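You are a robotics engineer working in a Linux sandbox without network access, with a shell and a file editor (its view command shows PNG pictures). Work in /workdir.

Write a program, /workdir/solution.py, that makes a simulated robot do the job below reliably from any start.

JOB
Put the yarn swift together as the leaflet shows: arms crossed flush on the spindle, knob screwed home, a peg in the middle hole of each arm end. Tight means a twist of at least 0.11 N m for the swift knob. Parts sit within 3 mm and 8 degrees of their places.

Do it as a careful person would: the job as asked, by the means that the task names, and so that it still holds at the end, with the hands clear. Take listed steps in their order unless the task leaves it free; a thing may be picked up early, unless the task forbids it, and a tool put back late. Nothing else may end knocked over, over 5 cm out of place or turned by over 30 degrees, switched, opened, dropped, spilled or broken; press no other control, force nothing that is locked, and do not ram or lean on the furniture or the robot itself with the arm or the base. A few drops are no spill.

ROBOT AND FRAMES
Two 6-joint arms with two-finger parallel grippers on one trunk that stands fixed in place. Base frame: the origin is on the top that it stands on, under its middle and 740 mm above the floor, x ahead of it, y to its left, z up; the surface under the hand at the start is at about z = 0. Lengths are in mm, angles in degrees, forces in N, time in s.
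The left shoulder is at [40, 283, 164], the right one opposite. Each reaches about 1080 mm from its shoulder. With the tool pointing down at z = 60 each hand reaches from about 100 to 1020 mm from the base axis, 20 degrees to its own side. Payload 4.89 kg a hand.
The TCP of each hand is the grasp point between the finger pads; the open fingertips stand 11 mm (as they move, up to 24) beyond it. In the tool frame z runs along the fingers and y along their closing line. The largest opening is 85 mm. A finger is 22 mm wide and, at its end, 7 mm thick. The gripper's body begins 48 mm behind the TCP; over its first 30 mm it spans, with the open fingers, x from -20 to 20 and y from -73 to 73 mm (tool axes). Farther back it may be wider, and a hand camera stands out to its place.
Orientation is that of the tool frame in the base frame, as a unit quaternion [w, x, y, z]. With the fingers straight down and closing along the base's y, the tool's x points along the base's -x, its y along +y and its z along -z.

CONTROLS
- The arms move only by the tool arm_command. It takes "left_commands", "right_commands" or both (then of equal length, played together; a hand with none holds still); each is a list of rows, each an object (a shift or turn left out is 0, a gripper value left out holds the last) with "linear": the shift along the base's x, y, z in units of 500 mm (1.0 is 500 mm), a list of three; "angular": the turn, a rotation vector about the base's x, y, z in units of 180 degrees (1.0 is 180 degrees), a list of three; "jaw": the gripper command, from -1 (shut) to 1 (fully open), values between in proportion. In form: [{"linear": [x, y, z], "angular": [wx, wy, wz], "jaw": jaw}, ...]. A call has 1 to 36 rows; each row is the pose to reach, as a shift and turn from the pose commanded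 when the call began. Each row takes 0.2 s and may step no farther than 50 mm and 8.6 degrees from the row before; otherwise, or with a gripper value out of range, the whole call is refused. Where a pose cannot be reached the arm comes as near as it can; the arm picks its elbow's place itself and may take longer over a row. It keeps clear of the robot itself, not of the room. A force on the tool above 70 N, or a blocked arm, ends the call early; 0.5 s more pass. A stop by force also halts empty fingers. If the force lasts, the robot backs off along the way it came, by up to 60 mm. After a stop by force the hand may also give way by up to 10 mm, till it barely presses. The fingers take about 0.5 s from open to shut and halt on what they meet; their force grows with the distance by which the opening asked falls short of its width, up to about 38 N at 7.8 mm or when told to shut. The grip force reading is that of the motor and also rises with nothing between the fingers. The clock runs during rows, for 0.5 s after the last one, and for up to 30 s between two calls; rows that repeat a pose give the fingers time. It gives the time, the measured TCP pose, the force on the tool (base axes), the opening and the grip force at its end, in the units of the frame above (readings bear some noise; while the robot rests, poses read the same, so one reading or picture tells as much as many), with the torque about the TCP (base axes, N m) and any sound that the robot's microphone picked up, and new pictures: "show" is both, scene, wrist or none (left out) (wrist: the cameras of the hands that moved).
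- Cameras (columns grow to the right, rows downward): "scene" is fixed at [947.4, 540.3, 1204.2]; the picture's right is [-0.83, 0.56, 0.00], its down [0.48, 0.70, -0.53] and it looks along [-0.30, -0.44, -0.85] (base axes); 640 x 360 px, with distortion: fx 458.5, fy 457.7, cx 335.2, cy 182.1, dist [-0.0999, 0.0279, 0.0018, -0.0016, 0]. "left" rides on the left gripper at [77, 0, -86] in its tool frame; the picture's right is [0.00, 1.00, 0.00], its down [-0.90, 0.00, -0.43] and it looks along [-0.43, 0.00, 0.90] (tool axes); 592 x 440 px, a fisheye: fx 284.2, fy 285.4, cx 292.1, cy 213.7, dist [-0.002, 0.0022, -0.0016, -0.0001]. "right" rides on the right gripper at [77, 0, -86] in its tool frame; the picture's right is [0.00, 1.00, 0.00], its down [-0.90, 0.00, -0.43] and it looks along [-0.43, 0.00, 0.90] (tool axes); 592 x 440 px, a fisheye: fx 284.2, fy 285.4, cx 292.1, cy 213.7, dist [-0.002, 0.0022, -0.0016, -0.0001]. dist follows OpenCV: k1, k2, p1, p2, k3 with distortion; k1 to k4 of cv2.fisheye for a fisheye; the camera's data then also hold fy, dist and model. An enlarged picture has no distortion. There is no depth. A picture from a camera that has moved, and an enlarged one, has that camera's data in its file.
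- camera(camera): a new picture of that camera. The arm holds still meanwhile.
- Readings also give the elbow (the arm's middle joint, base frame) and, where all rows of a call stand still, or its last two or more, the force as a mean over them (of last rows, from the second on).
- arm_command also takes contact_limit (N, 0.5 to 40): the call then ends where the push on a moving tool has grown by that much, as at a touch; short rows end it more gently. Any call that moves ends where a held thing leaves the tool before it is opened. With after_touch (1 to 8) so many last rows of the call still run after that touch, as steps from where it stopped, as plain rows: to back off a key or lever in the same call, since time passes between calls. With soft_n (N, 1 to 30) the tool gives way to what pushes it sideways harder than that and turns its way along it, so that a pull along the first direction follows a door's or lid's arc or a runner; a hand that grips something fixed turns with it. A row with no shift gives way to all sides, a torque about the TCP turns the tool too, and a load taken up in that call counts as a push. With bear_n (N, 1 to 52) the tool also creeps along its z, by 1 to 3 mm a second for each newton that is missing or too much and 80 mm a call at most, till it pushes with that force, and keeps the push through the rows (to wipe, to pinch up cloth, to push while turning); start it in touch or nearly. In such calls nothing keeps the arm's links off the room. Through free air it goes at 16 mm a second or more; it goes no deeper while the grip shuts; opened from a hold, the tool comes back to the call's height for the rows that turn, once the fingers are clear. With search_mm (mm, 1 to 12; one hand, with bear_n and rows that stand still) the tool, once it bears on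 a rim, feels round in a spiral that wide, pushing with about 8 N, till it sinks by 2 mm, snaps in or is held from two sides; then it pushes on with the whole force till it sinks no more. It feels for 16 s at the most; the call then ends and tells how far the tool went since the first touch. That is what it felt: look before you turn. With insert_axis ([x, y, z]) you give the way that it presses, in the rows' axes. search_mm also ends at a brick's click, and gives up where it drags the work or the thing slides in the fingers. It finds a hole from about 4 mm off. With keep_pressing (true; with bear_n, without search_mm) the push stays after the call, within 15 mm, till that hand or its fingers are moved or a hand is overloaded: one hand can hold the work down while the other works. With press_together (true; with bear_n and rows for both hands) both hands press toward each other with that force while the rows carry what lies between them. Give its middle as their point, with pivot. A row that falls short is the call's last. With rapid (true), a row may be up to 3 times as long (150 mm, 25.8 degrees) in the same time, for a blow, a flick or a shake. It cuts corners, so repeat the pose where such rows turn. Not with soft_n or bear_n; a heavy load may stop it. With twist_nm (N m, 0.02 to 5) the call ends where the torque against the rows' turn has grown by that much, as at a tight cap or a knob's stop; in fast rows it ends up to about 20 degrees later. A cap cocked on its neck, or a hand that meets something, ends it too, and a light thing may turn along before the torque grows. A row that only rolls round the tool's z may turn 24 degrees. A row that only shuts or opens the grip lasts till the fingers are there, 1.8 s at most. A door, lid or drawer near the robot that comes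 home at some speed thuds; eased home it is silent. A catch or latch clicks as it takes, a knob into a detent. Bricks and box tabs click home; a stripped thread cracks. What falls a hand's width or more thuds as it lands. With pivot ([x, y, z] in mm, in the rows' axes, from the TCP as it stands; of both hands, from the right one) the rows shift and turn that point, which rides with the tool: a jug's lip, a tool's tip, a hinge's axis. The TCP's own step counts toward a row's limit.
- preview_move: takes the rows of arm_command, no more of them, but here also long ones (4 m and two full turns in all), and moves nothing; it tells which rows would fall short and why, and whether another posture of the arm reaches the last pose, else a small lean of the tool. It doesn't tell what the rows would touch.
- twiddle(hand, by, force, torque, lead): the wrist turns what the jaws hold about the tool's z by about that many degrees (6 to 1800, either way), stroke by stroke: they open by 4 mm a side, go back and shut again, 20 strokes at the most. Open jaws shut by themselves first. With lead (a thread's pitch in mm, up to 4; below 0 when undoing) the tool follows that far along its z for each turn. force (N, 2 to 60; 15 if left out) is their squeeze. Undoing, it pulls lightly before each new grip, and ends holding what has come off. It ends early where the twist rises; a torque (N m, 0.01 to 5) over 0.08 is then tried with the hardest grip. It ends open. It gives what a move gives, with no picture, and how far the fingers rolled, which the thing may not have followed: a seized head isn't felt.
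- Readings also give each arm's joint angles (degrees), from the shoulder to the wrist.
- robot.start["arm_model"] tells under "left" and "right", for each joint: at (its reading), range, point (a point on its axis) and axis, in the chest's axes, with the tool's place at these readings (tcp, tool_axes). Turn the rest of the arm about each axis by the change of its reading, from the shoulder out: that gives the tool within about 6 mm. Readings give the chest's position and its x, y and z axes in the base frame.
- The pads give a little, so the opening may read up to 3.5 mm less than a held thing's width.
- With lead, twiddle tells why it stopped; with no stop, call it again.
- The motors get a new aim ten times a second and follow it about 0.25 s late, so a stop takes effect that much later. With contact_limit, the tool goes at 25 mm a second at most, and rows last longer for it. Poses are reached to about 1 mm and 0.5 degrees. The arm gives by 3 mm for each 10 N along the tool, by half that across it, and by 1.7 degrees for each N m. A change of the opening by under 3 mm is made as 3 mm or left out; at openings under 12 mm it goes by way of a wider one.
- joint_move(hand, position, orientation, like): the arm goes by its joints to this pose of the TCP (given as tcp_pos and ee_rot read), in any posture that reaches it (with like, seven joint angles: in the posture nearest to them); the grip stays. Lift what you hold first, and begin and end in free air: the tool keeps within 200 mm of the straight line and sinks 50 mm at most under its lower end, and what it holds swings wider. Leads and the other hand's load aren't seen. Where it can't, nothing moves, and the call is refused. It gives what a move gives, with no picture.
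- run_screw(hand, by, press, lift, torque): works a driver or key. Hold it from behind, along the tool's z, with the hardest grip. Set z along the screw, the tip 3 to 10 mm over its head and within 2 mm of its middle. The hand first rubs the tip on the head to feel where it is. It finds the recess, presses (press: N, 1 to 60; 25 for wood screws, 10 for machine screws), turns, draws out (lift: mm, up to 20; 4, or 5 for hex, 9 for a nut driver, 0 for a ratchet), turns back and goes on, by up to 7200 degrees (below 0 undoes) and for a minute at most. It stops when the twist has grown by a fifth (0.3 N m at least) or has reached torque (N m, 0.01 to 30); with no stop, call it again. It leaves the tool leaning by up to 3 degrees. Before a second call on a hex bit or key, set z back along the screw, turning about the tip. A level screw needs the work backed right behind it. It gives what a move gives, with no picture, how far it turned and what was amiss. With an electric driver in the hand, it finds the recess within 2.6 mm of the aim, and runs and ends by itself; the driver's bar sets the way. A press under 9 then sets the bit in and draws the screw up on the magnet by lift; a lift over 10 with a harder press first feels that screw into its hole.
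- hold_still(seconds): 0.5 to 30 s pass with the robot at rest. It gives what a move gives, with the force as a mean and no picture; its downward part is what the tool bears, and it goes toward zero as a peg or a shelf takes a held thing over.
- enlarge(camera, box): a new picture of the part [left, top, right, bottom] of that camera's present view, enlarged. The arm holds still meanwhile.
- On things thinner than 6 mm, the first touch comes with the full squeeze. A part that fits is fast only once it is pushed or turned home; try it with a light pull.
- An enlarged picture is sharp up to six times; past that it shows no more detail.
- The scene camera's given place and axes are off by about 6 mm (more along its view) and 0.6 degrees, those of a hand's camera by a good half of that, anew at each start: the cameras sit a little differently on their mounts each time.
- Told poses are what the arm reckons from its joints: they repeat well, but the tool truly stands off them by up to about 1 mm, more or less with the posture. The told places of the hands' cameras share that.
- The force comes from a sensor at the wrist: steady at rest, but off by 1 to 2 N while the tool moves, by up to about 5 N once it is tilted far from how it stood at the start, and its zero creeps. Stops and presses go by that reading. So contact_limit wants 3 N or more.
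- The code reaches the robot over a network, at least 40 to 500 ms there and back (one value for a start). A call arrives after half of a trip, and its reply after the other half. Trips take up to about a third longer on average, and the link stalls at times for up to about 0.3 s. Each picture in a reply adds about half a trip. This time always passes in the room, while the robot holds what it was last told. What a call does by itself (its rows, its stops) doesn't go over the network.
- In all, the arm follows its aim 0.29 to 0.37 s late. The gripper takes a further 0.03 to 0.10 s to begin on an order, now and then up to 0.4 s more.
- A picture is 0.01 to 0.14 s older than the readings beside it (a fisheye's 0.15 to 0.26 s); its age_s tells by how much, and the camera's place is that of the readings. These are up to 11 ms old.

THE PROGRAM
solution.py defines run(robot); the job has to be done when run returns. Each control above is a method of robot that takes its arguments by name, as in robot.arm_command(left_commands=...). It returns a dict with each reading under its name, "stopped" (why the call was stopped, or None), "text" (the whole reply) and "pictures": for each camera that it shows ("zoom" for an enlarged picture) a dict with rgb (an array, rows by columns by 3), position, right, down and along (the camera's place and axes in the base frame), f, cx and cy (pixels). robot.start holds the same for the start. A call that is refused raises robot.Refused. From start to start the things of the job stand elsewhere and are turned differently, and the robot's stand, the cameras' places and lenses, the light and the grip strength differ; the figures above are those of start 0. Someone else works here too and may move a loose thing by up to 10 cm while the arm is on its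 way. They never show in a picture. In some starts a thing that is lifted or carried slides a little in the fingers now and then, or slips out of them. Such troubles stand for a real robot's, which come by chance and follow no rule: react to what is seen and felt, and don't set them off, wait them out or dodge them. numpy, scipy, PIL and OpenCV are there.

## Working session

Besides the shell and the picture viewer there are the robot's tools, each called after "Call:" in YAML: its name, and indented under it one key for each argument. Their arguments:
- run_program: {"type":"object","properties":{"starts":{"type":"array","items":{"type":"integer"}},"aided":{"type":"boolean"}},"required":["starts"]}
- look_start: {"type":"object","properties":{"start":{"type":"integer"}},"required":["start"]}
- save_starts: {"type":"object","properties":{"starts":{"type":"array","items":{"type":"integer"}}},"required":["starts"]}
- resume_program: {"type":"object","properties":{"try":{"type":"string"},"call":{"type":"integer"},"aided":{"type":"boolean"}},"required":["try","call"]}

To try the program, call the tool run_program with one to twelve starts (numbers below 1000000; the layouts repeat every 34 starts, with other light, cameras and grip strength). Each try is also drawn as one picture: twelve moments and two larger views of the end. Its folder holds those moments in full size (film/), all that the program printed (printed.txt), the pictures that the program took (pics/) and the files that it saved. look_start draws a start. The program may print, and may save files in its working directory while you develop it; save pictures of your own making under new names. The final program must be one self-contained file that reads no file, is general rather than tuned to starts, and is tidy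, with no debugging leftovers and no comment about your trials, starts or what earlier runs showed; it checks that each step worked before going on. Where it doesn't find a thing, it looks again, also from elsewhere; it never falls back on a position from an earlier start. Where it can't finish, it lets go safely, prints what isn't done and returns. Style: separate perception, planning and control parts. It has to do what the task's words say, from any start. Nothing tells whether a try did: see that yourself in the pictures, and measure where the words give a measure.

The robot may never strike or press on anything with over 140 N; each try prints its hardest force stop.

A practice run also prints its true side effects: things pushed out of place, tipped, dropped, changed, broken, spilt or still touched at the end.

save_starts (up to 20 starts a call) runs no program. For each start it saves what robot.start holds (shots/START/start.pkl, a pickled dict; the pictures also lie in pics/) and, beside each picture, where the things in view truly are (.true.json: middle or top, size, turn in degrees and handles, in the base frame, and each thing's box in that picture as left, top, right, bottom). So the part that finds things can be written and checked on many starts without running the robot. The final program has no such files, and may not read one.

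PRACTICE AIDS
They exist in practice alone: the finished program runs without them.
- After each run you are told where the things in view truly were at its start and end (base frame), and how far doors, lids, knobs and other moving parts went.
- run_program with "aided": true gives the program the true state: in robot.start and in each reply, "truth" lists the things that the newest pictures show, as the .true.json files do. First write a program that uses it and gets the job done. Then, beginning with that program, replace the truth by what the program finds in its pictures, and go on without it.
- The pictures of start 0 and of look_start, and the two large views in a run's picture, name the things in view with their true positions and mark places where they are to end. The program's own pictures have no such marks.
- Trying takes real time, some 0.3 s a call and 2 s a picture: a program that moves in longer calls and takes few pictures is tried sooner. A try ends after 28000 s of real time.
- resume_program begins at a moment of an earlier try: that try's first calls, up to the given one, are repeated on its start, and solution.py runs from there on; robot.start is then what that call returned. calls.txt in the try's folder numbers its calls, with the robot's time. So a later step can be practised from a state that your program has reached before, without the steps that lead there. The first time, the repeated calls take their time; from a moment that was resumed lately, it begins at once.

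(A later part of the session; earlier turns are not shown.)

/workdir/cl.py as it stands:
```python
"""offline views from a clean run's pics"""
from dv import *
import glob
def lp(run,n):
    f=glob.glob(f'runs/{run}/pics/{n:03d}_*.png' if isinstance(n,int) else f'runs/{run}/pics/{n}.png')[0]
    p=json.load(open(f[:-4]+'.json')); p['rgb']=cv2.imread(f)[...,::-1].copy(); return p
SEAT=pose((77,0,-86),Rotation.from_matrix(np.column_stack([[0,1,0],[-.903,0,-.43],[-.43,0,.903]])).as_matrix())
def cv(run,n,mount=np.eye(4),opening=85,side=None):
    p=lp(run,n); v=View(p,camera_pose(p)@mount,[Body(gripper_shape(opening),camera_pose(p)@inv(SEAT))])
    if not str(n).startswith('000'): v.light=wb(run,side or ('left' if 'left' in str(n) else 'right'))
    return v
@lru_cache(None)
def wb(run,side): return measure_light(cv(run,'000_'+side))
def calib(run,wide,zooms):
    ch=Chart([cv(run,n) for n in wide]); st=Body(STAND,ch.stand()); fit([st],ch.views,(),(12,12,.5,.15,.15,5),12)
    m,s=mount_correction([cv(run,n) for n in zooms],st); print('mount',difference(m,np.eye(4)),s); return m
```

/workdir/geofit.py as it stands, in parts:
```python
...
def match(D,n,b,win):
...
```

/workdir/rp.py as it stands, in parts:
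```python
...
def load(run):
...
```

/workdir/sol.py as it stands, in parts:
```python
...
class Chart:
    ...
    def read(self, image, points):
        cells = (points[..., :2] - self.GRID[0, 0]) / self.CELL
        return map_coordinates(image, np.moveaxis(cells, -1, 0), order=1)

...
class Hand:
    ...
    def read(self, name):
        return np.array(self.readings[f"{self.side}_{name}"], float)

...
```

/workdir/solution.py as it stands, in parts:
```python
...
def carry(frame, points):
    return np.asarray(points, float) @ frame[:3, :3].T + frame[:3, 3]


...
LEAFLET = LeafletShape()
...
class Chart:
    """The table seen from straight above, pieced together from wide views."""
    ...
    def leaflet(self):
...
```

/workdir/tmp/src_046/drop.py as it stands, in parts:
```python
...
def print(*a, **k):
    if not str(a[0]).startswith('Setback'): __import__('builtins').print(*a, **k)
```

Call:
run_program:
  starts: [3034,3035,3036,3037,3038,3039,3040,3041,3042,3043,3044,3045]

```text
start 3034: the program ran to its end; ended at 895 s after 355 calls; force stops 0; side effects: none; picture: runs/047_start3034/film.png
truly, at the start (base frame, mm): swift stand middle [509.0, 29.0, 31.0], turned -113.0 degrees; pale arm middle [504.0, -206.0, 27.0], turned -178.0 degrees; dark arm middle [507.0, -276.0, 27.0], turned -178.0 degrees; swift peg middle [435.0, 322.0, 55.0], turned 78.0 degrees; swift peg middle [452.0, 400.0, 55.0], turned 78.0 degrees; swift peg middle [509.0, 306.0, 55.0], turned 78.0 degrees; swift peg middle [525.0, 385.0, 55.0], turned 78.0 degrees; swift knob middle [623.0, 310.0, 30.0], turned -153.0 degrees; swift arm board middle [505.0, -241.0, 9.0], turned 92.0 degrees; swift peg board middle [517.0, 346.0, 9.0], turned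 78.0 degrees; swift leaflet middle [189.0, -26.0, 133.0], turned 86.0 degrees
truly, at the end (base frame, mm): swift stand middle [504.0, 32.0, 31.0], turned -115.0 degrees; pale arm middle [504.0, 32.0, 41.0], turned -113.0 degrees; dark arm middle [504.0, 32.0, 41.0], turned -23.0 degrees; swift peg middle [628.0, -20.0, 87.0], turned 145.0 degrees; swift peg middle [557.0, 155.0, 87.0], turned 45.0 degrees; swift peg middle [451.0, -91.0, 87.0], turned 55.0 degrees; swift peg middle [381.0, 84.0, 87.0], turned 125.0 degrees; swift knob middle [504.0, 32.0, 63.0], turned -77.0 degrees
The swift is put together.

start 3035: the program ran to its end; ended at 778 s after 358 calls; force stops 0; side effects: none; picture: runs/047_start3035/film.png
truly, at the start (base frame, mm): swift stand middle [521.0, -69.0, 31.0], turned 9.0 degrees; pale arm middle [454.0, -389.0, 27.0], turned 176.0 degrees; dark arm middle [447.0, -477.0, 27.0], turned -177.0 degrees; swift peg middle [384.0, 141.0, 55.0], turned 104.0 degrees; swift peg middle [365.0, 219.0, 55.0], turned 104.0 degrees; swift peg middle [457.0, 159.0, 55.0], turned 104.0 degrees; swift peg middle [438.0, 237.0, 55.0], turned 104.0 degrees; swift knob middle [524.0, 165.0, 30.0], turned -73.0 degrees; swift leaflet middle [173.0, -110.0, 133.0], turned 90.0 degrees; swift peg board middle [447.0, 198.0, 9.0], turned 104.0 degrees; swift arm board middle [452.0, -424.0, 9.0], turned 86.0 degrees
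truly, at the end (base frame, mm): swift stand middle [522.0, -68.0, 31.0], turned 8.0 degrees; pale arm middle [522.0, -68.0, 41.0], turned -172.0 degrees; dark arm middle [522.0, -68.0, 41.0], turned 97.0 degrees; swift peg middle [654.0, -50.0, 87.0], turned 40.0 degrees; swift peg middle [505.0, 64.0, 87.0], turned 121.0 degrees; swift peg middle [538.0, -201.0, 87.0], turned 121.0 degrees; swift peg middle [389.0, -86.0, 87.0], turned 21.0 degrees; swift knob middle [522.0, -68.0, 63.0], turned 0.0 degrees
The swift is put together.

start 3036: the program ran to its end; ended at 749 s after 353 calls; force stops 0; side effects: none; picture: runs/047_start3036/film.png
truly, at the start (base frame, mm): swift stand middle [466.0, -79.0, 31.0], turned -163.0 degrees; pale arm middle [514.0, -397.0, 27.0], turned -179.0 degrees; dark arm middle [515.0, -467.0, 27.0], turned -179.0 degrees; swift peg middle [432.0, 156.0, 55.0], turned 85.0 degrees; swift peg middle [438.0, 236.0, 55.0], turned 85.0 degrees; swift peg middle [506.0, 150.0, 55.0], turned 85.0 degrees; swift peg middle [513.0, 230.0, 55.0], turned 85.0 degrees; swift knob middle [586.0, 253.0, 30.0], turned 97.0 degrees; swift peg board middle [510.0, 190.0, 9.0], turned 85.0 degrees; swift arm board middle [515.0, -432.0, 9.0], turned 91.0 degrees
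truly, at the end (base frame, mm): swift stand middle [468.0, -78.0, 31.0], turned -164.0 degrees; pale arm middle [469.0, -78.0, 41.0], turned -163.0 degrees; dark arm middle [468.0, -78.0, 41.0], turned 106.0 degrees; swift peg middle [341.0, -116.0, 87.0], turned 32.0 degrees; swift peg middle [431.0, 50.0, 87.0], turned 102.0 degrees; swift peg middle [506.0, -207.0, 87.0], turned 111.0 degrees; swift peg middle [597.0, -40.0, 87.0], turned 12.0 degrees; swift knob middle [468.0, -78.0, 63.0], turned -117.0 degrees
The swift is put together.

start 3037: the program ran to its end; ended at 733 s after 395 calls; force stops 0; side effects: none; picture: runs/047_start3037/film.png
truly, at the start (base frame, mm): swift stand middle [511.0, -57.0, 31.0], turned 156.0 degrees; pale arm middle [516.0, -306.0, 27.0], turned 173.0 degrees; dark arm middle [507.0, -375.0, 27.0], turned 173.0 degrees; swift peg middle [435.0, 209.0, 55.0], turned 96.0 degrees; swift peg middle [427.0, 288.0, 55.0], turned 96.0 degrees; swift peg middle [510.0, 217.0, 55.0], turned 96.0 degrees; swift peg middle [501.0, 296.0, 55.0], turned 96.0 degrees; swift knob middle [566.0, 296.0, 30.0], turned -99.0 degrees; swift peg board middle [506.0, 257.0, 9.0], turned 96.0 degrees; swift arm board middle [512.0, -340.0, 9.0], turned 83.0 degrees; swift leaflet middle [179.0, -50.0, 133.0], turned 96.0 degrees
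truly, at the end (base frame, mm): swift stand middle [510.0, -54.0, 31.0], turned 155.0 degrees; pale arm middle [510.0, -55.0, 41.0], turned 155.0 degrees; dark arm middle [511.0, -54.0, 41.0], turned -115.0 degrees; swift peg middle [631.0, -111.0, 87.0], turned 62.0 degrees; swift peg middle [568.0, 66.0, 87.0], turned 71.0 degrees; swift peg middle [453.0, -175.0, 87.0], turned 91.0 degrees; swift peg middle [390.0, 3.0, 87.0], turned 163.0 degrees; swift knob middle [510.0, -54.0, 63.0], turned -134.0 degrees
Setback: the pale arm slipped out of the fingers
Setback: the peg slipped out of the fingers
The swift is put together.

start 3038: the program ran to its end; ended at 696 s after 351 calls; force stops 0; side effects: none; picture: runs/047_start3038/film.png
truly, at the start (base frame, mm): swift stand middle [495.0, -12.0, 31.0], turned -164.0 degrees; pale arm middle [498.0, -276.0, 27.0], turned 177.0 degrees; dark arm middle [495.0, -346.0, 27.0], turned 177.0 degrees; swift peg middle [431.0, 208.0, 55.0], turned 95.0 degrees; swift peg middle [425.0, 288.0, 55.0], turned 95.0 degrees; swift peg middle [506.0, 214.0, 55.0], turned 95.0 degrees; swift peg middle [500.0, 294.0, 55.0], turned 95.0 degrees; swift knob middle [581.0, 239.0, 30.0], turned 72.0 degrees; swift peg board middle [503.0, 254.0, 9.0], turned 95.0 degrees; swift arm board middle [496.0, -311.0, 9.0], turned 87.0 degrees; swift leaflet middle [209.0, 75.0, 133.0], turned 90.0 degrees
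truly, at the end (base frame, mm): swift stand middle [494.0, -12.0, 31.0], turned -164.0 degrees; pale arm middle [495.0, -12.0, 41.0], turned -164.0 degrees; dark arm middle [494.0, -12.0, 41.0], turned 106.0 degrees; swift peg middle [366.0, -48.0, 87.0], turned 41.0 degrees; swift peg middle [458.0, 116.0, 87.0], turned 111.0 degrees; swift peg middle [531.0, -142.0, 87.0], turned 121.0 degrees; swift peg middle [623.0, 24.0, 87.0], turned 20.0 degrees; swift knob middle [494.0, -12.0, 63.0], turned -161.0 degrees
The swift is put together.

start 3039: the program ran to its end; ended at 689 s after 349 calls; force stops 0; side effects: none; picture: runs/047_start3039/film.png
truly, at the start (base frame, mm): swift stand middle [499.0, -95.0, 31.0], turned -120.0 degrees; pale arm middle [502.0, -323.0, 27.0], turned -12.0 degrees; dark arm middle [511.0, -404.0, 27.0], turned 170.0 degrees; swift peg middle [445.0, 211.0, 55.0], turned 102.0 degrees; swift peg middle [428.0, 290.0, 55.0], turned 102.0 degrees; swift peg middle [518.0, 227.0, 55.0], turned 102.0 degrees; swift peg middle [502.0, 305.0, 55.0], turned 102.0 degrees; swift knob middle [610.0, 326.0, 30.0], turned 14.0 degrees; swift peg board middle [510.0, 266.0, 9.0], turned 102.0 degrees; swift arm board middle [516.0, -369.0, 9.0], turned 80.0 degrees; swift leaflet middle [185.0, 13.0, 133.0], turned 95.0 degrees
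truly, at the end (base frame, mm): swift stand middle [498.0, -90.0, 31.0], turned -121.0 degrees; pale arm middle [498.0, -90.0, 41.0], turned -31.0 degrees; dark arm middle [497.0, -90.0, 41.0], turned -121.0 degrees; swift peg middle [429.0, -205.0, 87.0], turned 81.0 degrees; swift peg middle [566.0, 24.0, 87.0], turned 71.0 degrees; swift peg middle [383.0, -22.0, 87.0], turned 161.0 degrees; swift peg middle [613.0, -159.0, 87.0], turned 141.0 degrees; swift knob middle [498.0, -90.0, 63.0], turned 152.0 degrees
The swift is put together.

start 3040: the program ran to its end; ended at 747 s after 353 calls; force stops 0; side effects: none; picture: runs/047_start3040/film.png
truly, at the start (base frame, mm): swift stand middle [529.0, -97.0, 31.0], turned 127.0 degrees; pale arm middle [498.0, -328.0, 27.0], turned -174.0 degrees; dark arm middle [505.0, -398.0, 27.0], turned -174.0 degrees; swift peg middle [422.0, 195.0, 55.0], turned 92.0 degrees; swift peg middle [420.0, 275.0, 55.0], turned 92.0 degrees; swift peg middle [497.0, 198.0, 55.0], turned 92.0 degrees; swift peg middle [495.0, 278.0, 55.0], turned 92.0 degrees; swift knob middle [616.0, 209.0, 30.0], turned 81.0 degrees; swift arm board middle [501.0, -363.0, 9.0], turned 96.0 degrees; swift peg board middle [496.0, 238.0, 9.0], turned 92.0 degrees; swift leaflet middle [225.0, 81.0, 133.0], turned 87.0 degrees
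truly, at the end (base frame, mm): swift stand middle [528.0, -95.0, 31.0], turned 126.0 degrees; pale arm middle [528.0, -95.0, 41.0], turned -144.0 degrees; dark arm middle [527.0, -95.0, 41.0], turned 125.0 degrees; swift peg middle [637.0, -16.0, 87.0], turned 57.0 degrees; swift peg middle [605.0, -204.0, 87.0], turned 67.0 degrees; swift peg middle [419.0, -172.0, 87.0], turned 57.0 degrees; swift peg middle [450.0, 14.0, 87.0], turned 127.0 degrees; swift knob middle [528.0, -95.0, 63.0], turned -127.0 degrees
The swift is put together.

start 3041: the program ran to its end; ended at 866 s after 397 calls; force stops 0; side effects: none; picture: runs/047_start3041/film.png
truly, at the start (base frame, mm): swift stand middle [506.0, -23.0, 31.0], turned -131.0 degrees; pale arm middle [494.0, -273.0, 27.0], turned -175.0 degrees; dark arm middle [500.0, -343.0, 27.0], turned -175.0 degrees; swift peg middle [433.0, 221.0, 55.0], turned 101.0 degrees; swift peg middle [419.0, 299.0, 55.0], turned 101.0 degrees; swift peg middle [507.0, 234.0, 55.0], turned 101.0 degrees; swift peg middle [492.0, 313.0, 55.0], turned 101.0 degrees; swift knob middle [660.0, 375.0, 12.0], turned -82.0 degrees; swift peg board middle [500.0, 274.0, 9.0], turned 101.0 degrees; swift arm board middle [497.0, -308.0, 9.0], turned 95.0 degrees; swift leaflet middle [187.0, -15.0, 133.0], turned 86.0 degrees
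truly, at the end (base frame, mm): swift stand middle [506.0, -22.0, 31.0], turned -131.0 degrees; pale arm middle [506.0, -22.0, 41.0], turned -131.0 degrees; dark arm middle [506.0, -22.0, 41.0], turned 139.0 degrees; swift peg middle [418.0, -123.0, 87.0], turned 80.0 degrees; swift peg middle [406.0, 66.0, 87.0], turned 149.0 degrees; swift peg middle [594.0, 79.0, 87.0], turned 60.0 degrees; swift peg middle [606.0, -111.0, 87.0], turned 99.0 degrees; swift knob middle [506.0, -22.0, 63.0], turned 156.0 degrees
The swift is put together.

start 3042: the program ran to its end; ended at 851 s after 380 calls; force stops 0; side effects: none; picture: runs/047_start3042/film.png
truly, at the start (base frame, mm): swift stand middle [506.0, -34.0, 31.0], turned 154.0 degrees; pale arm middle [508.0, -325.0, 27.0], turned 174.0 degrees; dark arm middle [501.0, -395.0, 27.0], turned 174.0 degrees; swift peg middle [453.0, 213.0, 55.0], turned 90.0 degrees; swift peg middle [454.0, 293.0, 55.0], turned 90.0 degrees; swift peg middle [528.0, 212.0, 55.0], turned 90.0 degrees; swift peg middle [529.0, 292.0, 55.0], turned 90.0 degrees; swift knob middle [610.0, 331.0, 30.0], turned 145.0 degrees; swift arm board middle [504.0, -360.0, 9.0], turned 84.0 degrees; swift peg board middle [529.0, 252.0, 9.0], turned 90.0 degrees; swift leaflet middle [205.0, 34.0, 133.0], turned 93.0 degrees
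truly, at the end (base frame, mm): swift stand middle [503.0, -34.0, 31.0], turned 152.0 degrees; pale arm middle [503.0, -34.0, 41.0], turned 151.0 degrees; dark arm middle [503.0, -34.0, 41.0], turned -119.0 degrees; swift peg middle [567.0, 83.0, 87.0], turned 80.0 degrees; swift peg middle [620.0, -98.0, 87.0], turned 100.0 degrees; swift peg middle [438.0, -151.0, 87.0], turned 81.0 degrees; swift peg middle [386.0, 30.0, 87.0], turned 151.0 degrees; swift knob middle [503.0, -34.0, 63.0], turned -82.0 degrees
The swift is put together.

start 3043: the program ran to its end; ended at 750 s after 353 calls; force stops 0; side effects: none; picture: runs/047_start3043/film.png
truly, at the start (base frame, mm): swift stand middle [489.0, -88.0, 31.0], turned 50.0 degrees; pale arm middle [520.0, -345.0, 27.0], turned 170.0 degrees; dark arm middle [507.0, -414.0, 27.0], turned 170.0 degrees; swift peg middle [418.0, 216.0, 55.0], turned 83.0 degrees; swift peg middle [428.0, 295.0, 55.0], turned 83.0 degrees; swift peg middle [492.0, 207.0, 55.0], turned 83.0 degrees; swift peg middle [502.0, 286.0, 55.0], turned 83.0 degrees; swift knob middle [571.0, 167.0, 30.0], turned 78.0 degrees; swift arm board middle [513.0, -380.0, 9.0], turned 80.0 degrees; swift peg board middle [497.0, 247.0, 9.0], turned 83.0 degrees
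truly, at the end (base frame, mm): swift stand middle [489.0, -88.0, 31.0], turned 50.0 degrees; pale arm middle [489.0, -88.0, 41.0], turned 140.0 degrees; dark arm middle [488.0, -88.0, 41.0], turned -130.0 degrees; swift peg middle [574.0, 15.0, 87.0], turned 63.0 degrees; swift peg middle [591.0, -173.0, 87.0], turned 50.0 degrees; swift peg middle [403.0, -190.0, 87.0], turned 53.0 degrees; swift peg middle [386.0, -2.0, 87.0], turned 134.0 degrees; swift knob middle [489.0, -88.0, 63.0], turned 177.0 degrees
The swift is put together.

start 3044: the program ran to its end; ended at 759 s after 365 calls; force stops 0; side effects: none; picture: runs/047_start3044/film.png
truly, at the start (base frame, mm): swift stand middle [543.0, -112.0, 31.0], turned -158.0 degrees; pale arm middle [482.0, -324.0, 27.0], turned 6.0 degrees; dark arm middle [492.0, -419.0, 27.0], turned -173.0 degrees; swift peg middle [414.0, 214.0, 55.0], turned 94.0 degrees; swift peg middle [408.0, 293.0, 55.0], turned 94.0 degrees; swift peg middle [489.0, 219.0, 55.0], turned 94.0 degrees; swift peg middle [483.0, 299.0, 55.0], turned 94.0 degrees; swift knob middle [538.0, 228.0, 30.0], turned 112.0 degrees; swift peg board middle [486.0, 259.0, 9.0], turned 94.0 degrees; swift arm board middle [488.0, -384.0, 9.0], turned 97.0 degrees; swift leaflet middle [199.0, 90.0, 133.0], turned 92.0 degrees
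truly, at the end (base frame, mm): swift stand middle [545.0, -111.0, 31.0], turned -158.0 degrees; pale arm middle [545.0, -111.0, 41.0], turned 22.0 degrees; dark arm middle [544.0, -111.0, 41.0], turned 112.0 degrees; swift peg middle [494.0, 13.0, 87.0], turned 127.0 degrees; swift peg middle [669.0, -60.0, 87.0], turned 147.0 degrees; swift peg middle [421.0, -161.0, 87.0], turned 46.0 degrees; swift peg middle [595.0, -234.0, 87.0], turned 77.0 degrees; swift knob middle [545.0, -111.0, 63.0], turned -75.0 degrees
Setback: the knob is no longer where it was
The swift is put together.

start 3045: the program ran to its end; ended at 756 s after 343 calls; force stops 0; side effects: none; picture: runs/047_start3045/film.png
truly, at the start (base frame, mm): swift stand middle [481.0, -63.0, 31.0], turned 60.0 degrees; pale arm middle [513.0, -348.0, 27.0], turned 175.0 degrees; dark arm middle [507.0, -418.0, 27.0], turned 175.0 degrees; swift peg middle [449.0, 214.0, 55.0], turned 101.0 degrees; swift peg middle [434.0, 292.0, 55.0], turned 101.0 degrees; swift peg middle [522.0, 228.0, 55.0], turned 101.0 degrees; swift peg middle [507.0, 307.0, 55.0], turned 101.0 degrees; swift knob middle [590.0, 227.0, 30.0], turned -157.0 degrees; swift peg board middle [515.0, 267.0, 9.0], turned 101.0 degrees; swift arm board middle [510.0, -383.0, 9.0], turned 85.0 degrees
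truly, at the end (base frame, mm): swift stand middle [481.0, -63.0, 31.0], turned 59.0 degrees; pale arm middle [481.0, -63.0, 41.0], turned 150.0 degrees; dark arm middle [481.0, -63.0, 41.0], turned -120.0 degrees; swift peg middle [414.0, -179.0, 87.0], turned 90.0 degrees; swift peg middle [546.0, 53.0, 87.0], turned 71.0 degrees; swift peg middle [365.0, 3.0, 87.0], turned 161.0 degrees; swift peg middle [597.0, -129.0, 87.0], turned 11.0 degrees; swift knob middle [481.0, -63.0, 63.0], turned -87.0 degrees
The swift is put together.
```

```bash
cd /workdir; cat st.py; for r in 045_start9 045_start3020; do echo == $r; n=$(grep -n "> tighten" runs/$r/trace.txt | head -1 | cut -d: -f1); sed -n "$((n-22)),$((n+34))p" runs/$r/trace.txt | grep -E "^#[0-9]+ t|^>" | sed -E 's/ t[0-9.]+ [lr] n[0-9]+ \[[^]]*, ([0-9.]+)\]/ z\1/; s/F\[[^]]*, ([-0-9.]+)\]/Fz\1/; s/T\[[^]]*, ([-0-9.]+)\]/Tz \1/' | cut -c1-90; done
```

```text
"""knob twist and largest forces of a run"""
import sys,glob,re,numpy as np
for d in sorted(glob.glob(f'runs/{sys.argv[1]}*')):
    T=open(d+'/trace.txt').read().split('\n'); tw=[]; on=False; big=[]; ctx=''; slack=None; last=None
    for l in T:
        if l.startswith('>'): ctx=l[2:12].strip(); 
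        if l.startswith('> tighten'): on=True; tw=[]
        m=re.match(r'#(\d+) t.* F\[(.*?)\] T\[(.*?)\] w([\d.]+)',l)
        if m:
            F=np.array(m[2].split(','),float); Tq=np.array(m[3].split(','),float)
            if on:
                if float(m[4])>38: on=False; slack=Tq[2]
                else: tw.append(Tq[2])
            big.append((round(float(np.linalg.norm(F))),int(m[1]),ctx))
    print(d[5:],'twist',np.round(np.array(tw[-7:])-slack,2) if tw else None,len(tw),sorted(big)[-2:])
== 045_start9
> regrip_knob knob
#183 z80.9 j6=-167.8 Fz0.2 Tz -0.02 w44.1 g0.1 
#184 z80.7 j6=-18.4 Fz-0.2 Tz -0.02 w44.1 g0.1 
#185 z80.9 j6=130.4 Fz-0.7 Tz -0.03 w44.1 g0.0 
#186 z81.4 j6=168.3 Fz-0.56 Tz -0.03 w44.1 g0.0 
#188 z82.5 j6=168.5 Fz-0.41 Tz -0.04 w44.1 g0.1 
#189 z82.6 j6=168.5 Fz-0.31 Tz -0.05 w32.7 g18.9 
#190 z82.6 j6=168.5 Fz1.93 Tz -0.05 w32.7 g18.3 
#191 z82.1 j6=30.9 Fz0.3 Tz -0.09 w32.7 g18.6 ['stopped in row 19 (left hand): the torque 
> regrip_knob knob
#192 z82.1 j6=30.9 Fz-0.18 Tz -0.03 w44.1 g0.0 
#193 z82.1 j6=30.9 Fz-0.2 Tz -0.03 w44.1 g0.1 
#195 z82.1 j6=30.9 Fz-0.68 Tz -0.04 w44.1 g0.1 
#196 z82.2 j6=31.0 Fz-0.27 Tz -0.03 w32.7 g19.1 
> tighten 
#197 z82.2 j6=31.0 Fz-0.32 Tz -0.03 w32.7 g39.5 
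#198 z82.2 j6=31.0 Fz5.97 Tz -0.03 w32.7 g39.7 
#199 z82.2 j6=29.6 Fz6.26 Tz 0.04 w32.7 g39.6 
#200 z82.2 j6=28.2 Fz6.28 Tz 0.05 w32.7 g38.9 
#201 z82.2 j6=26.6 Fz6.72 Tz 0.07 w32.7 g39.6 
#202 z82.2 j6=24.8 Fz6.33 Tz 0.09 w32.7 g39.7 
#203 z82.2 j6=23.4 Fz6.82 Tz 0.09 w32.7 g39.8 
#204 z82.2 j6=21.6 Fz6.6 Tz -0.01 w32.7 g39.8 
#205 z82.2 j6=20.3 Fz6.85 Tz 0.11 w32.7 g39.0 
#206 z82.2 j6=18.5 Fz5.71 Tz 0.05 w32.7 g39.4 
#207 z82.2 j6=17.0 Fz6.31 Tz 0.12 w32.7 g39.3 
#208 z82.2 j6=15.4 Fz6.56 Tz 0.15 w32.7 g38.5 
#209 z82.2 j6=13.6 Fz6.16 Tz 0.12 w32.7 g39.2 
#210 z82.1 j6=12.3 Fz5.94 Tz 0.14 w32.7 g38.5 
#211 z82.0 j6=10.8 Fz6.0 Tz 0.14 w32.7 g38.5 
#212 z82.0 j6=9.1 Fz6.18 Tz 0.15 w32.7 g39.0 
#213 z81.8 j6=7.8 Fz5.55 Tz 0.1 w32.7 g38.2 
#214 z81.7 j6=5.6 Fz3.71 Tz 0.0 w32.7 g38.4 
#215 z81.7 j6=4.2 Fz3.66 Tz 0.03 w32.7 g38.2 
#216 z81.6 j6=2.8 Fz3.48 Tz 0.12 w32.3 g37.6 
#217 z81.6 j6=2.6 Fz1.8 Tz 0.03 w32.3 g38.0 
#218 z81.6 j6=2.4 Fz1.64 Tz -0.07 w32.3 g38.3 
#219 z81.6 j6=2.4 Fz-0.18 Tz -0.08 w32.3 g37.8 
#220 z81.4 j6=2.4 Fz0.41 Tz -0.03 w43.3 g0.0 
#221 z126.6 j6=2.4 Fz-0.46 Tz -0.04 w43.3 g0.1 
> accept knob
== 045_start3020
#185 z81.6 j6=-168.1 Fz-0.22 Tz 0.0 w43.7 g0.1 
#186 z81.2 j6=-18.5 Fz0.1 Tz -0.01 w43.7 g0.0 
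#187 z81.2 j6=130.6 Fz-0.2 Tz 0.01 w43.7 g0.0 
#188 z81.6 j6=168.1 Fz-0.33 Tz 0.0 w43.7 g0.1 
#190 z81.6 j6=167.8 Fz-0.25 Tz 0.0 w43.7 g0.0 
#191 z81.7 j6=167.8 Fz0.09 Tz -0.02 w32.8 g16.4 
#192 z81.7 j6=167.8 Fz0.12 Tz -0.01 w32.8 g16.6 
#193 z81.7 j6=167.8 Fz2.5 Tz -0.01 w32.8 g16.6 
#194 z81.1 j6=19.5 Fz0.4 Tz -0.1 w32.8 g16.5 ['stopped in row 20 (left hand): the torque g
> regrip_knob knob
#195 z81.1 j6=19.6 Fz-0.02 Tz -0.02 w44.1 g0.1 
#196 z81.1 j6=19.6 Fz-0.1 Tz -0.02 w44.1 g0.1 
#198 z82.3 j6=19.6 Fz0.13 Tz 0.0 w44.1 g0.1 
#199 z82.1 j6=19.6 Fz-0.02 Tz -0.01 w32.8 g16.8 
> tighten 
#200 z82.2 j6=19.6 Fz-0.08 Tz -0.02 w32.8 g42.6 
#201 z82.1 j6=19.6 Fz6.8 Tz -0.02 w32.8 g42.6 
#202 z82.2 j6=18.3 Fz7.11 Tz 0.08 w32.8 g42.9 
#203 z82.1 j6=17.0 Fz7.37 Tz 0.08 w32.8 g42.6 
#204 z82.1 j6=15.2 Fz7.28 Tz 0.11 w32.8 g42.8 
#205 z82.1 j6=13.5 Fz7.3 Tz 0.1 w32.8 g42.6 
#206 z82.1 j6=12.2 Fz6.91 Tz 0.11 w32.8 g43.1 
#207 z82.1 j6=10.2 Fz7.4 Tz 0.14 w32.8 g43.1 
#208 z82.1 j6=9.0 Fz6.53 Tz 0.15 w32.8 g42.7 
#209 z82.1 j6=7.2 Fz6.86 Tz 0.16 w32.8 g43.0 
#210 z82.0 j6=5.4 Fz6.83 Tz 0.09 w32.8 g42.4 
#211 z82.0 j6=3.9 Fz6.53 Tz 0.07 w32.8 g42.8 
#212 z81.9 j6=2.2 Fz5.75 Tz 0.07 w32.8 g41.8 
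#213 z81.8 j6=0.9 Fz6.27 Tz 0.16 w32.4 g42.1 
#214 z81.8 j6=-0.8 Fz6.26 Tz 0.15 w32.4 g42.2 
#215 z81.7 j6=-2.3 Fz4.35 Tz 0.16 w32.4 g41.9 
#216 z81.6 j6=-4.2 Fz3.75 Tz 0.12 w32.4 g41.8 
#217 z81.6 j6=-5.4 Fz3.82 Tz 0.13 w32.4 g42.1 
#218 z81.6 j6=-5.6 Fz3.89 Tz 0.09 w32.4 g41.6 
#219 z81.6 j6=-5.7 Fz2.37 Tz 0.09 w32.4 g41.8 
#220 z81.6 j6=-5.8 Fz0.32 Tz 0.05 w32.4 g41.9 
#221 z81.6 j6=-5.8 Fz0.29 Tz 0.0 w43.3 g0.0 
#222 z126.4 j6=-5.8 Fz-0.42 Tz -0.02 w43.3 g0.1 
> accept knob
> review 
> survey 
#224 z400.6 j6=28.0 Fz0.41 Tz -0.02 w43.3 g0.1 
```

```bash
cd /workdir && cat > t23.py <<'E'
import glob,pickle,re,sys,numpy as np
first=True
for d in sorted(glob.glob('runs/045*')+glob.glob('runs/043*')+glob.glob('runs/042*')):
    T=open(d+'/trace.txt').read().split('\n'); L=pickle.load(open(d+'/rec.pkl','rb'))
    i=[k for k,l in enumerate(T) if l.startswith('> tighten')][-1]
    rows=[]
    for l in T[i:]:
        m=re.match(r'#(\d+) t.* j6=([-\d.]+) F\[(.*?)\] T\[(.*?)\] w([\d.]+)',l)
        if m:
            rows.append((int(m[1]),float(m[2]),float(m[4].split(',')[2]),float(m[5])))
            if rows[-1][3]>38: break
    a,b=rows[0][0],rows[-1][0]
    def tr(rng,name):
        for k in rng:
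            r=L[k][2]
            if isinstance(r,dict) and L[k][0] in('enlarge','camera'):
                for t in r.get('truth',[]):
                    if t['name']==name: return t
    k0,k1=tr(range(a,0,-1),'swift knob'),tr(range(b,len(L)),'swift knob')
    s0,s1=tr(range(a,0,-1),'swift stand'),tr(range(b,len(L)),'swift stand')
    if first: print(k1); first=False
    w=lambda x:(x+180)%360-180
    tw=np.array([r[2] for r in rows[:-1]])-rows[-1][2]
    med=max(np.median(tw[k:k+3]) for k in range(len(tw)-2))
    print(d[5:],'hand %.0f knob %.0f stand %.0f  peak %.2f steady %.2f  z'%(rows[-1][1]-rows[0][1],w(k1['yaw']-k0['yaw']),w(s1['yaw']-s0['yaw']),tw.max(),med),k0['centre'][2],k1['centre'][2])
E
python3 t23.py
```

```text
{'name': 'swift knob', 'centre': [514.0, -47.0, 63.0], 'size': [33.0, 33.0, 23.0], 'yaw': -150.0, 'tilt': 0, 'foot_top_z': [51.0, 74.0]}
042_start124 hand 19 knob -19 stand 0  peak 0.20 steady 0.20  z 63.0 63.0
042_start2025 hand -13 knob -12 stand 0  peak 0.20 steady 0.19  z 63.0 63.0
042_start2071 hand -26 knob -16 stand 0  peak 0.19 steady 0.18  z 63.0 63.0
042_start2125 hand -21 knob -16 stand 0  peak 0.17 steady 0.17  z 63.0 63.0
042_start3005 hand -26 knob -20 stand 0  peak 0.30 steady 0.21  z 63.0 63.0
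042_start3007 hand -25 knob -3 stand -1  peak 0.20 steady 0.17  z 63.0 63.0
043_start2210 hand -16 knob -14 stand 0  peak 0.41 steady 0.37  z 63.0 63.0
043_start2211 hand -30 knob -21 stand 0  peak 0.24 steady 0.21  z 63.0 63.0
043_start2215 hand -24 knob -22 stand 0  peak 0.27 steady 0.24  z 63.0 63.0
043_start2217 hand -19 knob -17 stand 0  peak 0.20 steady 0.20  z 63.0 63.0
043_start2219 hand -30 knob -22 stand -1  peak 0.25 steady 0.23  z 63.0 63.0
043_start2228 hand 20 knob -19 stand 0  peak 0.36 steady 0.23  z 63.0 63.0
043_start2231 hand -24 knob -22 stand 0  peak 0.20 steady 0.20  z 63.0 63.0
043_start2233 hand -18 knob -15 stand 0  peak 0.19 steady 0.18  z 63.0 63.0
043_start2236 hand -16 knob -15 stand 0  peak 0.21 steady 0.20  z 63.0 63.0
043_start2239 hand -24 knob -22 stand 0  peak 0.23 steady 0.20  z 63.0 63.0
043_start2240 hand 21 knob -19 stand 0  peak 0.30 steady 0.22  z 63.0 63.0
043_start2243 hand -30 knob -24 stand 0  peak 0.32 steady 0.25  z 63.0 63.0
045_start14 hand -34 knob -22 stand 0  peak 0.23 steady 0.17  z 63.0 63.0
045_start25 hand -22 knob -16 stand -1  peak 0.21 steady 0.19  z 63.0 63.0
045_start3 hand -21 knob -17 stand 0  peak 0.32 steady 0.27  z 63.0 63.0
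045_start30 hand 15 knob -12 stand 0  peak 0.37 steady 0.26  z 63.0 63.0
045_start3017 hand -32 knob -19 stand 0  peak 0.26 steady 0.17  z 63.0 63.0
045_start3019 hand -34 knob -26 stand 0  peak 0.23 steady 0.15  z 63.0 63.0
045_start3020 hand -25 knob -18 stand 0  peak 0.16 steady 0.16  z 63.0 63.0
045_start9 hand -29 knob -17 stand 0  peak 0.18 steady 0.17  z 63.0 63.0
```

Call:
run_program:
  starts: [3046,3047,3048,3049,3050,3052,3054,3055,3056,3057]

```text
start 3046: the program ran to its end; ended at 800 s after 359 calls; force stops 0; side effects: none; picture: runs/048_start3046/film.png
truly, at the start (base frame, mm): swift stand middle [491.0, -43.0, 31.0], turned -121.0 degrees; pale arm middle [494.0, -302.0, 27.0], turned -174.0 degrees; dark arm middle [501.0, -372.0, 27.0], turned -174.0 degrees; swift peg middle [417.0, 222.0, 55.0], turned 79.0 degrees; swift peg middle [433.0, 301.0, 55.0], turned 79.0 degrees; swift peg middle [490.0, 207.0, 55.0], turned 79.0 degrees; swift peg middle [506.0, 286.0, 55.0], turned 79.0 degrees; swift knob middle [609.0, 279.0, 30.0], turned 150.0 degrees; swift peg board middle [498.0, 247.0, 9.0], turned 79.0 degrees; swift arm board middle [497.0, -337.0, 9.0], turned 96.0 degrees; swift leaflet middle [198.0, 45.0, 133.0], turned 82.0 degrees
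truly, at the end (base frame, mm): swift stand middle [486.0, -36.0, 31.0], turned -123.0 degrees; pale arm middle [486.0, -36.0, 41.0], turned 148.0 degrees; dark arm middle [485.0, -35.0, 41.0], turned -122.0 degrees; swift peg middle [556.0, 78.0, 87.0], turned 67.0 degrees; swift peg middle [600.0, -106.0, 87.0], turned 107.0 degrees; swift peg middle [415.0, -150.0, 87.0], turned 67.0 degrees; swift peg middle [372.0, 35.0, 87.0], turned 137.0 degrees; swift knob middle [486.0, -36.0, 63.0], turned -89.0 degrees
Setback: the knob is no longer where it was
The swift is put together.

start 3047: the program ran to its end; ended at 646 s after 345 calls; force stops 0; side effects: none; picture: runs/048_start3047/film.png
truly, at the start (base frame, mm): swift stand middle [549.0, -17.0, 31.0], turned 117.0 degrees; pale arm middle [481.0, -269.0, 27.0], turned 20.0 degrees; dark arm middle [507.0, -358.0, 27.0], turned -161.0 degrees; swift peg middle [431.0, 202.0, 55.0], turned 87.0 degrees; swift peg middle [436.0, 282.0, 55.0], turned 87.0 degrees; swift peg middle [506.0, 198.0, 55.0], turned 87.0 degrees; swift peg middle [511.0, 277.0, 55.0], turned 87.0 degrees; swift knob middle [577.0, 206.0, 30.0], turned 114.0 degrees; swift peg board middle [509.0, 237.0, 9.0], turned 87.0 degrees; swift arm board middle [496.0, -325.0, 9.0], turned 109.0 degrees
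truly, at the end (base frame, mm): swift stand middle [547.0, -15.0, 31.0], turned 117.0 degrees; pale arm middle [547.0, -15.0, 41.0], turned 27.0 degrees; dark arm middle [547.0, -15.0, 41.0], turned 116.0 degrees; swift peg middle [667.0, 45.0, 87.0], turned 43.0 degrees; swift peg middle [606.0, -135.0, 87.0], turned 73.0 degrees; swift peg middle [428.0, -75.0, 87.0], turned 43.0 degrees; swift peg middle [488.0, 105.0, 87.0], turned 113.0 degrees; swift knob middle [547.0, -15.0, 63.0], turned -90.0 degrees
The swift is put together.

start 3048: the program ran to its end; ended at 808 s after 396 calls; force stops 0; side effects: none; picture: runs/048_start3048/film.png
truly, at the start (base frame, mm): swift stand middle [514.0, -48.0, 31.0], turned -70.0 degrees; pale arm middle [500.0, -339.0, 27.0], turned 164.0 degrees; dark arm middle [481.0, -407.0, 27.0], turned 164.0 degrees; swift peg middle [457.0, 202.0, 55.0], turned 91.0 degrees; swift peg middle [455.0, 282.0, 55.0], turned 91.0 degrees; swift peg middle [532.0, 204.0, 55.0], turned 91.0 degrees; swift peg middle [530.0, 284.0, 55.0], turned 91.0 degrees; swift knob middle [645.0, 233.0, 30.0], turned 64.0 degrees; swift peg board middle [531.0, 244.0, 9.0], turned 91.0 degrees; swift arm board middle [491.0, -373.0, 9.0], turned 74.0 degrees; swift leaflet middle [208.0, 74.0, 133.0], turned 101.0 degrees
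truly, at the end (base frame, mm): swift stand middle [508.0, -48.0, 31.0], turned -78.0 degrees; pale arm middle [508.0, -48.0, 41.0], turned -166.0 degrees; dark arm middle [508.0, -48.0, 41.0], turned 104.0 degrees; swift peg middle [378.0, -80.0, 87.0], turned 145.0 degrees; swift peg middle [475.0, 82.0, 87.0], turned 65.0 degrees; swift peg middle [540.0, -178.0, 87.0], turned 65.0 degrees; swift peg middle [638.0, -16.0, 87.0], turned 145.0 degrees; swift knob middle [508.0, -48.0, 63.0], turned -175.0 degrees
The swift is put together.

start 3049: the program ran to its end; ended at 708 s after 354 calls; force stops 0; side effects: none; picture: runs/048_start3049/film.png
truly, at the start (base frame, mm): swift stand middle [496.0, -16.0, 31.0], turned 3.0 degrees; pale arm middle [480.0, -237.0, 27.0], turned -5.0 degrees; dark arm middle [457.0, -353.0, 27.0], turned -169.0 degrees; swift peg middle [390.0, 229.0, 55.0], turned 87.0 degrees; swift peg middle [394.0, 309.0, 55.0], turned 87.0 degrees; swift peg middle [465.0, 226.0, 55.0], turned 87.0 degrees; swift peg middle [468.0, 306.0, 55.0], turned 87.0 degrees; swift knob middle [669.0, 371.0, 12.0], turned -65.0 degrees; swift peg board middle [467.0, 266.0, 9.0], turned 87.0 degrees; swift arm board middle [450.0, -319.0, 9.0], turned 101.0 degrees; swift leaflet middle [183.0, 39.0, 133.0], turned 93.0 degrees
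truly, at the end (base frame, mm): swift stand middle [496.0, -14.0, 31.0], turned 3.0 degrees; pale arm middle [496.0, -15.0, 41.0], turned 4.0 degrees; dark arm middle [497.0, -15.0, 41.0], turned -86.0 degrees; swift peg middle [630.0, -5.0, 87.0], turned 21.0 degrees; swift peg middle [487.0, 119.0, 87.0], turned 91.0 degrees; swift peg middle [506.0, -148.0, 87.0], turned 101.0 degrees; swift peg middle [363.0, -24.0, 87.0], turned 1.0 degrees; swift knob middle [496.0, -14.0, 63.0], turned 47.0 degrees
The swift is put together.

start 3050: the program ran to its end; ended at 778 s after 367 calls; force stops 0; side effects: none; picture: runs/048_start3050/film.png
truly, at the start (base frame, mm): swift stand middle [540.0, 3.0, 31.0], turned 119.0 degrees; pale arm middle [489.0, -257.0, 27.0], turned -174.0 degrees; dark arm middle [497.0, -327.0, 27.0], turned -174.0 degrees; swift peg middle [443.0, 260.0, 55.0], turned 113.0 degrees; swift peg middle [411.0, 333.0, 55.0], turned 113.0 degrees; swift peg middle [512.0, 290.0, 55.0], turned 113.0 degrees; swift peg middle [480.0, 363.0, 55.0], turned 113.0 degrees; swift knob middle [576.0, 423.0, 30.0], turned 80.0 degrees; swift arm board middle [493.0, -292.0, 9.0], turned 96.0 degrees; swift peg board middle [496.0, 326.0, 9.0], turned 113.0 degrees; swift leaflet middle [175.0, 37.0, 133.0], turned 94.0 degrees
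truly, at the end (base frame, mm): swift stand middle [540.0, 3.0, 31.0], turned 119.0 degrees; pale arm middle [540.0, 2.0, 41.0], turned -151.0 degrees; dark arm middle [540.0, 2.0, 41.0], turned 119.0 degrees; swift peg middle [604.0, -115.0, 87.0], turned 101.0 degrees; swift peg middle [658.0, 66.0, 87.0], turned 172.0 degrees; swift peg middle [423.0, -61.0, 87.0], turned -8.0 degrees; swift peg middle [476.0, 120.0, 87.0], turned 62.0 degrees; swift knob middle [540.0, 3.0, 63.0], turned -139.0 degrees
The swift is put together.

start 3052: the program ran to its end; ended at 808 s after 398 calls; force stops 0; side effects: none; picture: runs/048_start3052/film.png
truly, at the start (base frame, mm): swift stand middle [465.0, 18.0, 31.0], turned 176.0 degrees; pale arm middle [490.0, -236.0, 27.0], turned 177.0 degrees; dark arm middle [526.0, -304.0, 27.0], turned 2.0 degrees; swift peg middle [414.0, 286.0, 55.0], turned 97.0 degrees; swift peg middle [404.0, 366.0, 55.0], turned 97.0 degrees; swift peg middle [488.0, 296.0, 55.0], turned 97.0 degrees; swift peg middle [478.0, 375.0, 55.0], turned 97.0 degrees; swift knob middle [642.0, 396.0, 12.0], turned -77.0 degrees; swift peg board middle [483.0, 336.0, 9.0], turned 97.0 degrees; swift arm board middle [488.0, -271.0, 9.0], turned 87.0 degrees; swift leaflet middle [190.0, -7.0, 133.0], turned 91.0 degrees
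truly, at the end (base frame, mm): swift stand middle [466.0, 20.0, 31.0], turned 176.0 degrees; pale arm middle [466.0, 20.0, 41.0], turned 176.0 degrees; dark arm middle [466.0, 20.0, 41.0], turned 86.0 degrees; swift peg middle [457.0, -113.0, 87.0], turned 93.0 degrees; swift peg middle [332.0, 29.0, 87.0], turned -7.0 degrees; swift peg middle [599.0, 12.0, 87.0], turned 4.0 degrees; swift peg middle [474.0, 154.0, 87.0], turned 73.0 degrees; swift knob middle [466.0, 20.0, 63.0], turned 139.0 degrees
The swift is put together.

start 3054: the program ran to its end; ended at 911 s after 414 calls; force stops 0; side effects: none; picture: runs/048_start3054/film.png
truly, at the start (base frame, mm): swift stand middle [483.0, -15.0, 31.0], turned -119.0 degrees; pale arm middle [490.0, -242.0, 27.0], turned -172.0 degrees; dark arm middle [500.0, -312.0, 27.0], turned -172.0 degrees; swift peg middle [448.0, 295.0, 55.0], turned 94.0 degrees; swift peg middle [442.0, 375.0, 55.0], turned 94.0 degrees; swift peg middle [523.0, 300.0, 55.0], turned 94.0 degrees; swift peg middle [517.0, 380.0, 55.0], turned 94.0 degrees; swift knob middle [598.0, 367.0, 30.0], turned 173.0 degrees; swift peg board middle [520.0, 340.0, 9.0], turned 94.0 degrees; swift arm board middle [495.0, -277.0, 9.0], turned 98.0 degrees
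truly, at the end (base frame, mm): swift stand middle [483.0, -15.0, 31.0], turned -119.0 degrees; pale arm middle [483.0, -15.0, 41.0], turned 151.0 degrees; dark arm middle [483.0, -15.0, 41.0], turned -119.0 degrees; swift peg middle [417.0, -132.0, 87.0], turned 65.0 degrees; swift peg middle [600.0, -80.0, 87.0], turned 25.0 degrees; swift peg middle [366.0, 50.0, 87.0], turned 159.0 degrees; swift peg middle [547.0, 102.0, 87.0], turned 66.0 degrees; swift knob middle [483.0, -15.0, 63.0], turned -113.0 degrees
Setback: the knob is no longer where it was
Setback: the peg slipped out of the fingers
The swift is put together.

start 3055: the program ran to its end; ended at 708 s after 347 calls; force stops 0; side effects: none; picture: runs/048_start3055/film.png
truly, at the start (base frame, mm): swift stand middle [558.0, 6.0, 31.0], turned -100.0 degrees; pale arm middle [505.0, -322.0, 27.0], turned 174.0 degrees; dark arm middle [498.0, -392.0, 27.0], turned 174.0 degrees; swift peg middle [425.0, 197.0, 55.0], turned 99.0 degrees; swift peg middle [413.0, 276.0, 55.0], turned 99.0 degrees; swift peg middle [499.0, 208.0, 55.0], turned 99.0 degrees; swift peg middle [487.0, 287.0, 55.0], turned 99.0 degrees; swift knob middle [615.0, 340.0, 14.0], turned 83.0 degrees; swift arm board middle [501.0, -357.0, 9.0], turned 84.0 degrees; swift peg board middle [493.0, 248.0, 9.0], turned 99.0 degrees; swift leaflet middle [198.0, -69.0, 133.0], turned 90.0 degrees
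truly, at the end (base frame, mm): swift stand middle [558.0, 7.0, 31.0], turned -100.0 degrees; pale arm middle [558.0, 7.0, 41.0], turned 171.0 degrees; dark arm middle [558.0, 7.0, 41.0], turned -99.0 degrees; swift peg middle [690.0, -14.0, 87.0], turned 20.0 degrees; swift peg middle [578.0, 139.0, 87.0], turned 91.0 degrees; swift peg middle [537.0, -126.0, 87.0], turned 100.0 degrees; swift peg middle [426.0, 27.0, 87.0], turned 0.0 degrees; swift knob middle [558.0, 7.0, 63.0], turned 173.0 degrees
The swift is put together.

start 3056: the program ran to its end; ended at 911 s after 382 calls; force stops 0; side effects: none; picture: runs/048_start3056/film.png
truly, at the start (base frame, mm): swift stand middle [496.0, 34.0, 31.0], turned -70.0 degrees; pale arm middle [500.0, -234.0, 25.0], turned -20.0 degrees; dark arm middle [494.0, -383.0, 27.0], turned -26.0 degrees; swift peg middle [437.0, 275.0, 55.0], turned 80.0 degrees; swift peg middle [451.0, 354.0, 55.0], turned 80.0 degrees; swift peg middle [511.0, 262.0, 55.0], turned 80.0 degrees; swift peg middle [525.0, 340.0, 55.0], turned 80.0 degrees; swift knob middle [627.0, 341.0, 30.0], turned -141.0 degrees; swift arm board middle [495.0, -317.0, 9.0], turned 81.0 degrees; swift peg board middle [518.0, 301.0, 9.0], turned 80.0 degrees; swift leaflet middle [223.0, 137.0, 133.0], turned 94.0 degrees
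truly, at the end (base frame, mm): swift stand middle [494.0, 35.0, 31.0], turned -71.0 degrees; pale arm middle [494.0, 35.0, 41.0], turned 19.0 degrees; dark arm middle [494.0, 35.0, 41.0], turned -71.0 degrees; swift peg middle [367.0, -8.0, 87.0], turned 9.0 degrees; swift peg middle [451.0, 161.0, 87.0], turned 38.0 degrees; swift peg middle [536.0, -92.0, 87.0], turned 99.0 degrees; swift peg middle [621.0, 79.0, 87.0], turned 9.0 degrees; swift knob middle [494.0, 35.0, 63.0], turned -102.0 degrees
The swift is put together.

start 3057: the program ran to its end; ended at 700 s after 363 calls; force stops 0; side effects: none; picture: runs/048_start3057/film.png
truly, at the start (base frame, mm): swift stand middle [470.0, -29.0, 31.0], turned 154.0 degrees; pale arm middle [519.0, -254.0, 27.0], turned 179.0 degrees; dark arm middle [518.0, -324.0, 27.0], turned 179.0 degrees; swift peg middle [436.0, 214.0, 55.0], turned 92.0 degrees; swift peg middle [433.0, 294.0, 55.0], turned 92.0 degrees; swift peg middle [511.0, 216.0, 55.0], turned 92.0 degrees; swift peg middle [508.0, 296.0, 55.0], turned 92.0 degrees; swift knob middle [626.0, 188.0, 30.0], turned -98.0 degrees; swift arm board middle [518.0, -289.0, 9.0], turned 89.0 degrees; swift peg board middle [509.0, 256.0, 9.0], turned 92.0 degrees; swift leaflet middle [176.0, -4.0, 133.0], turned 96.0 degrees
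truly, at the end (base frame, mm): swift stand middle [469.0, -32.0, 31.0], turned 152.0 degrees; pale arm middle [469.0, -32.0, 41.0], turned 148.0 degrees; dark arm middle [469.0, -32.0, 41.0], turned -123.0 degrees; swift peg middle [395.0, -143.0, 87.0], turned 65.0 degrees; swift peg middle [542.0, 79.0, 87.0], turned 58.0 degrees; swift peg middle [356.0, 39.0, 87.0], turned 154.0 degrees; swift peg middle [582.0, -103.0, 87.0], turned 120.0 degrees; swift knob middle [469.0, -32.0, 63.0], turned -6.0 degrees
The swift is put together.
```

```bash
cd /workdir; cmp solution.py tmp/solution_046.py && cmp solution.py runs/048_start3057/solution.py && echo "same as tested"; grep -h Setback runs/04[678]_*/printed.txt | sort | uniq -c; grep -l slipped runs/04[678]_*/printed.txt; sed -n 1,22p solution.py; cat > t24.py <<'E'
from cl import *
for d in sorted(glob.glob('runs/04[678]_*')):
    run=d[5:]
    if int(run[-4:])%34 not in (2,3,4,7,9,10,11,27,29,33): continue
    names=sorted(os.path.basename(f)[:-4] for f in glob.glob(f'runs/{run}/pics/*.png') if 'zoom' not in f and '000_' not in f)
    high=[n for n in names if lp(run,n)['position'][2]>430]
    pairs=list(zip(high[::2],high[1::2])); xs=[]
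    for a,b in (pairs[0],pairs[-7],pairs[-1]):
        L=Chart([cv(run,a),cv(run,b)]).leaflet(); xs.append(None if L is None else int(carry(L.pose,LEAFLET.middle)[0]))
    print(run,'leaflet x first/mid/last',xs)
E
python3 t24.py
```

```text
same as tested
      4 Setback: the knob is no longer where it was
      5 Setback: the pale arm slipped out of the fingers
      2 Setback: the peg slipped out of the fingers
runs/046_start3027/printed.txt
runs/047_start3037/printed.txt
runs/048_start3054/printed.txt
"""Put a yarn swift together: pale arm, dark arm, knob, four pegs.

The file has four parts: models of the things, perception, planning and control.
Lengths are in mm, angles in degrees, forces in N. A pose is a 4 x 4 matrix; a
step is a shift followed by a rotation vector.
"""
from collections import namedtuple
from functools import cached_property, lru_cache, partial
from itertools import product

import cv2
import numpy as np
from numpy.linalg import inv, norm
from scipy.ndimage import binary_fill_holes, map_coordinates
from scipy.optimize import least_squares
from scipy.spatial.transform import Rotation
from scipy.stats import siegelslopes


class Setback(Exception):
    """Something did not go as planned; the step has to be looked at anew."""

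046_start3025 leaflet x first/mid/last [216, 216, 216]
046_start3028 leaflet x first/mid/last [180, 200, 200]
046_start3029 leaflet x first/mid/last [184, 216, 204]
046_start3030 leaflet x first/mid/last [160, 180, 184]
046_start3033 leaflet x first/mid/last [168, 188, 188]
046_start3053 leaflet x first/mid/last [196, 216, 216]
047_start3035 leaflet x first/mid/last [176, 221, 180]
047_start3036 leaflet x first/mid/last [180, 204, 200]
047_start3037 leaflet x first/mid/last [176, 184, 184]
048_start3055 leaflet x first/mid/last [200, 208, 208]
```

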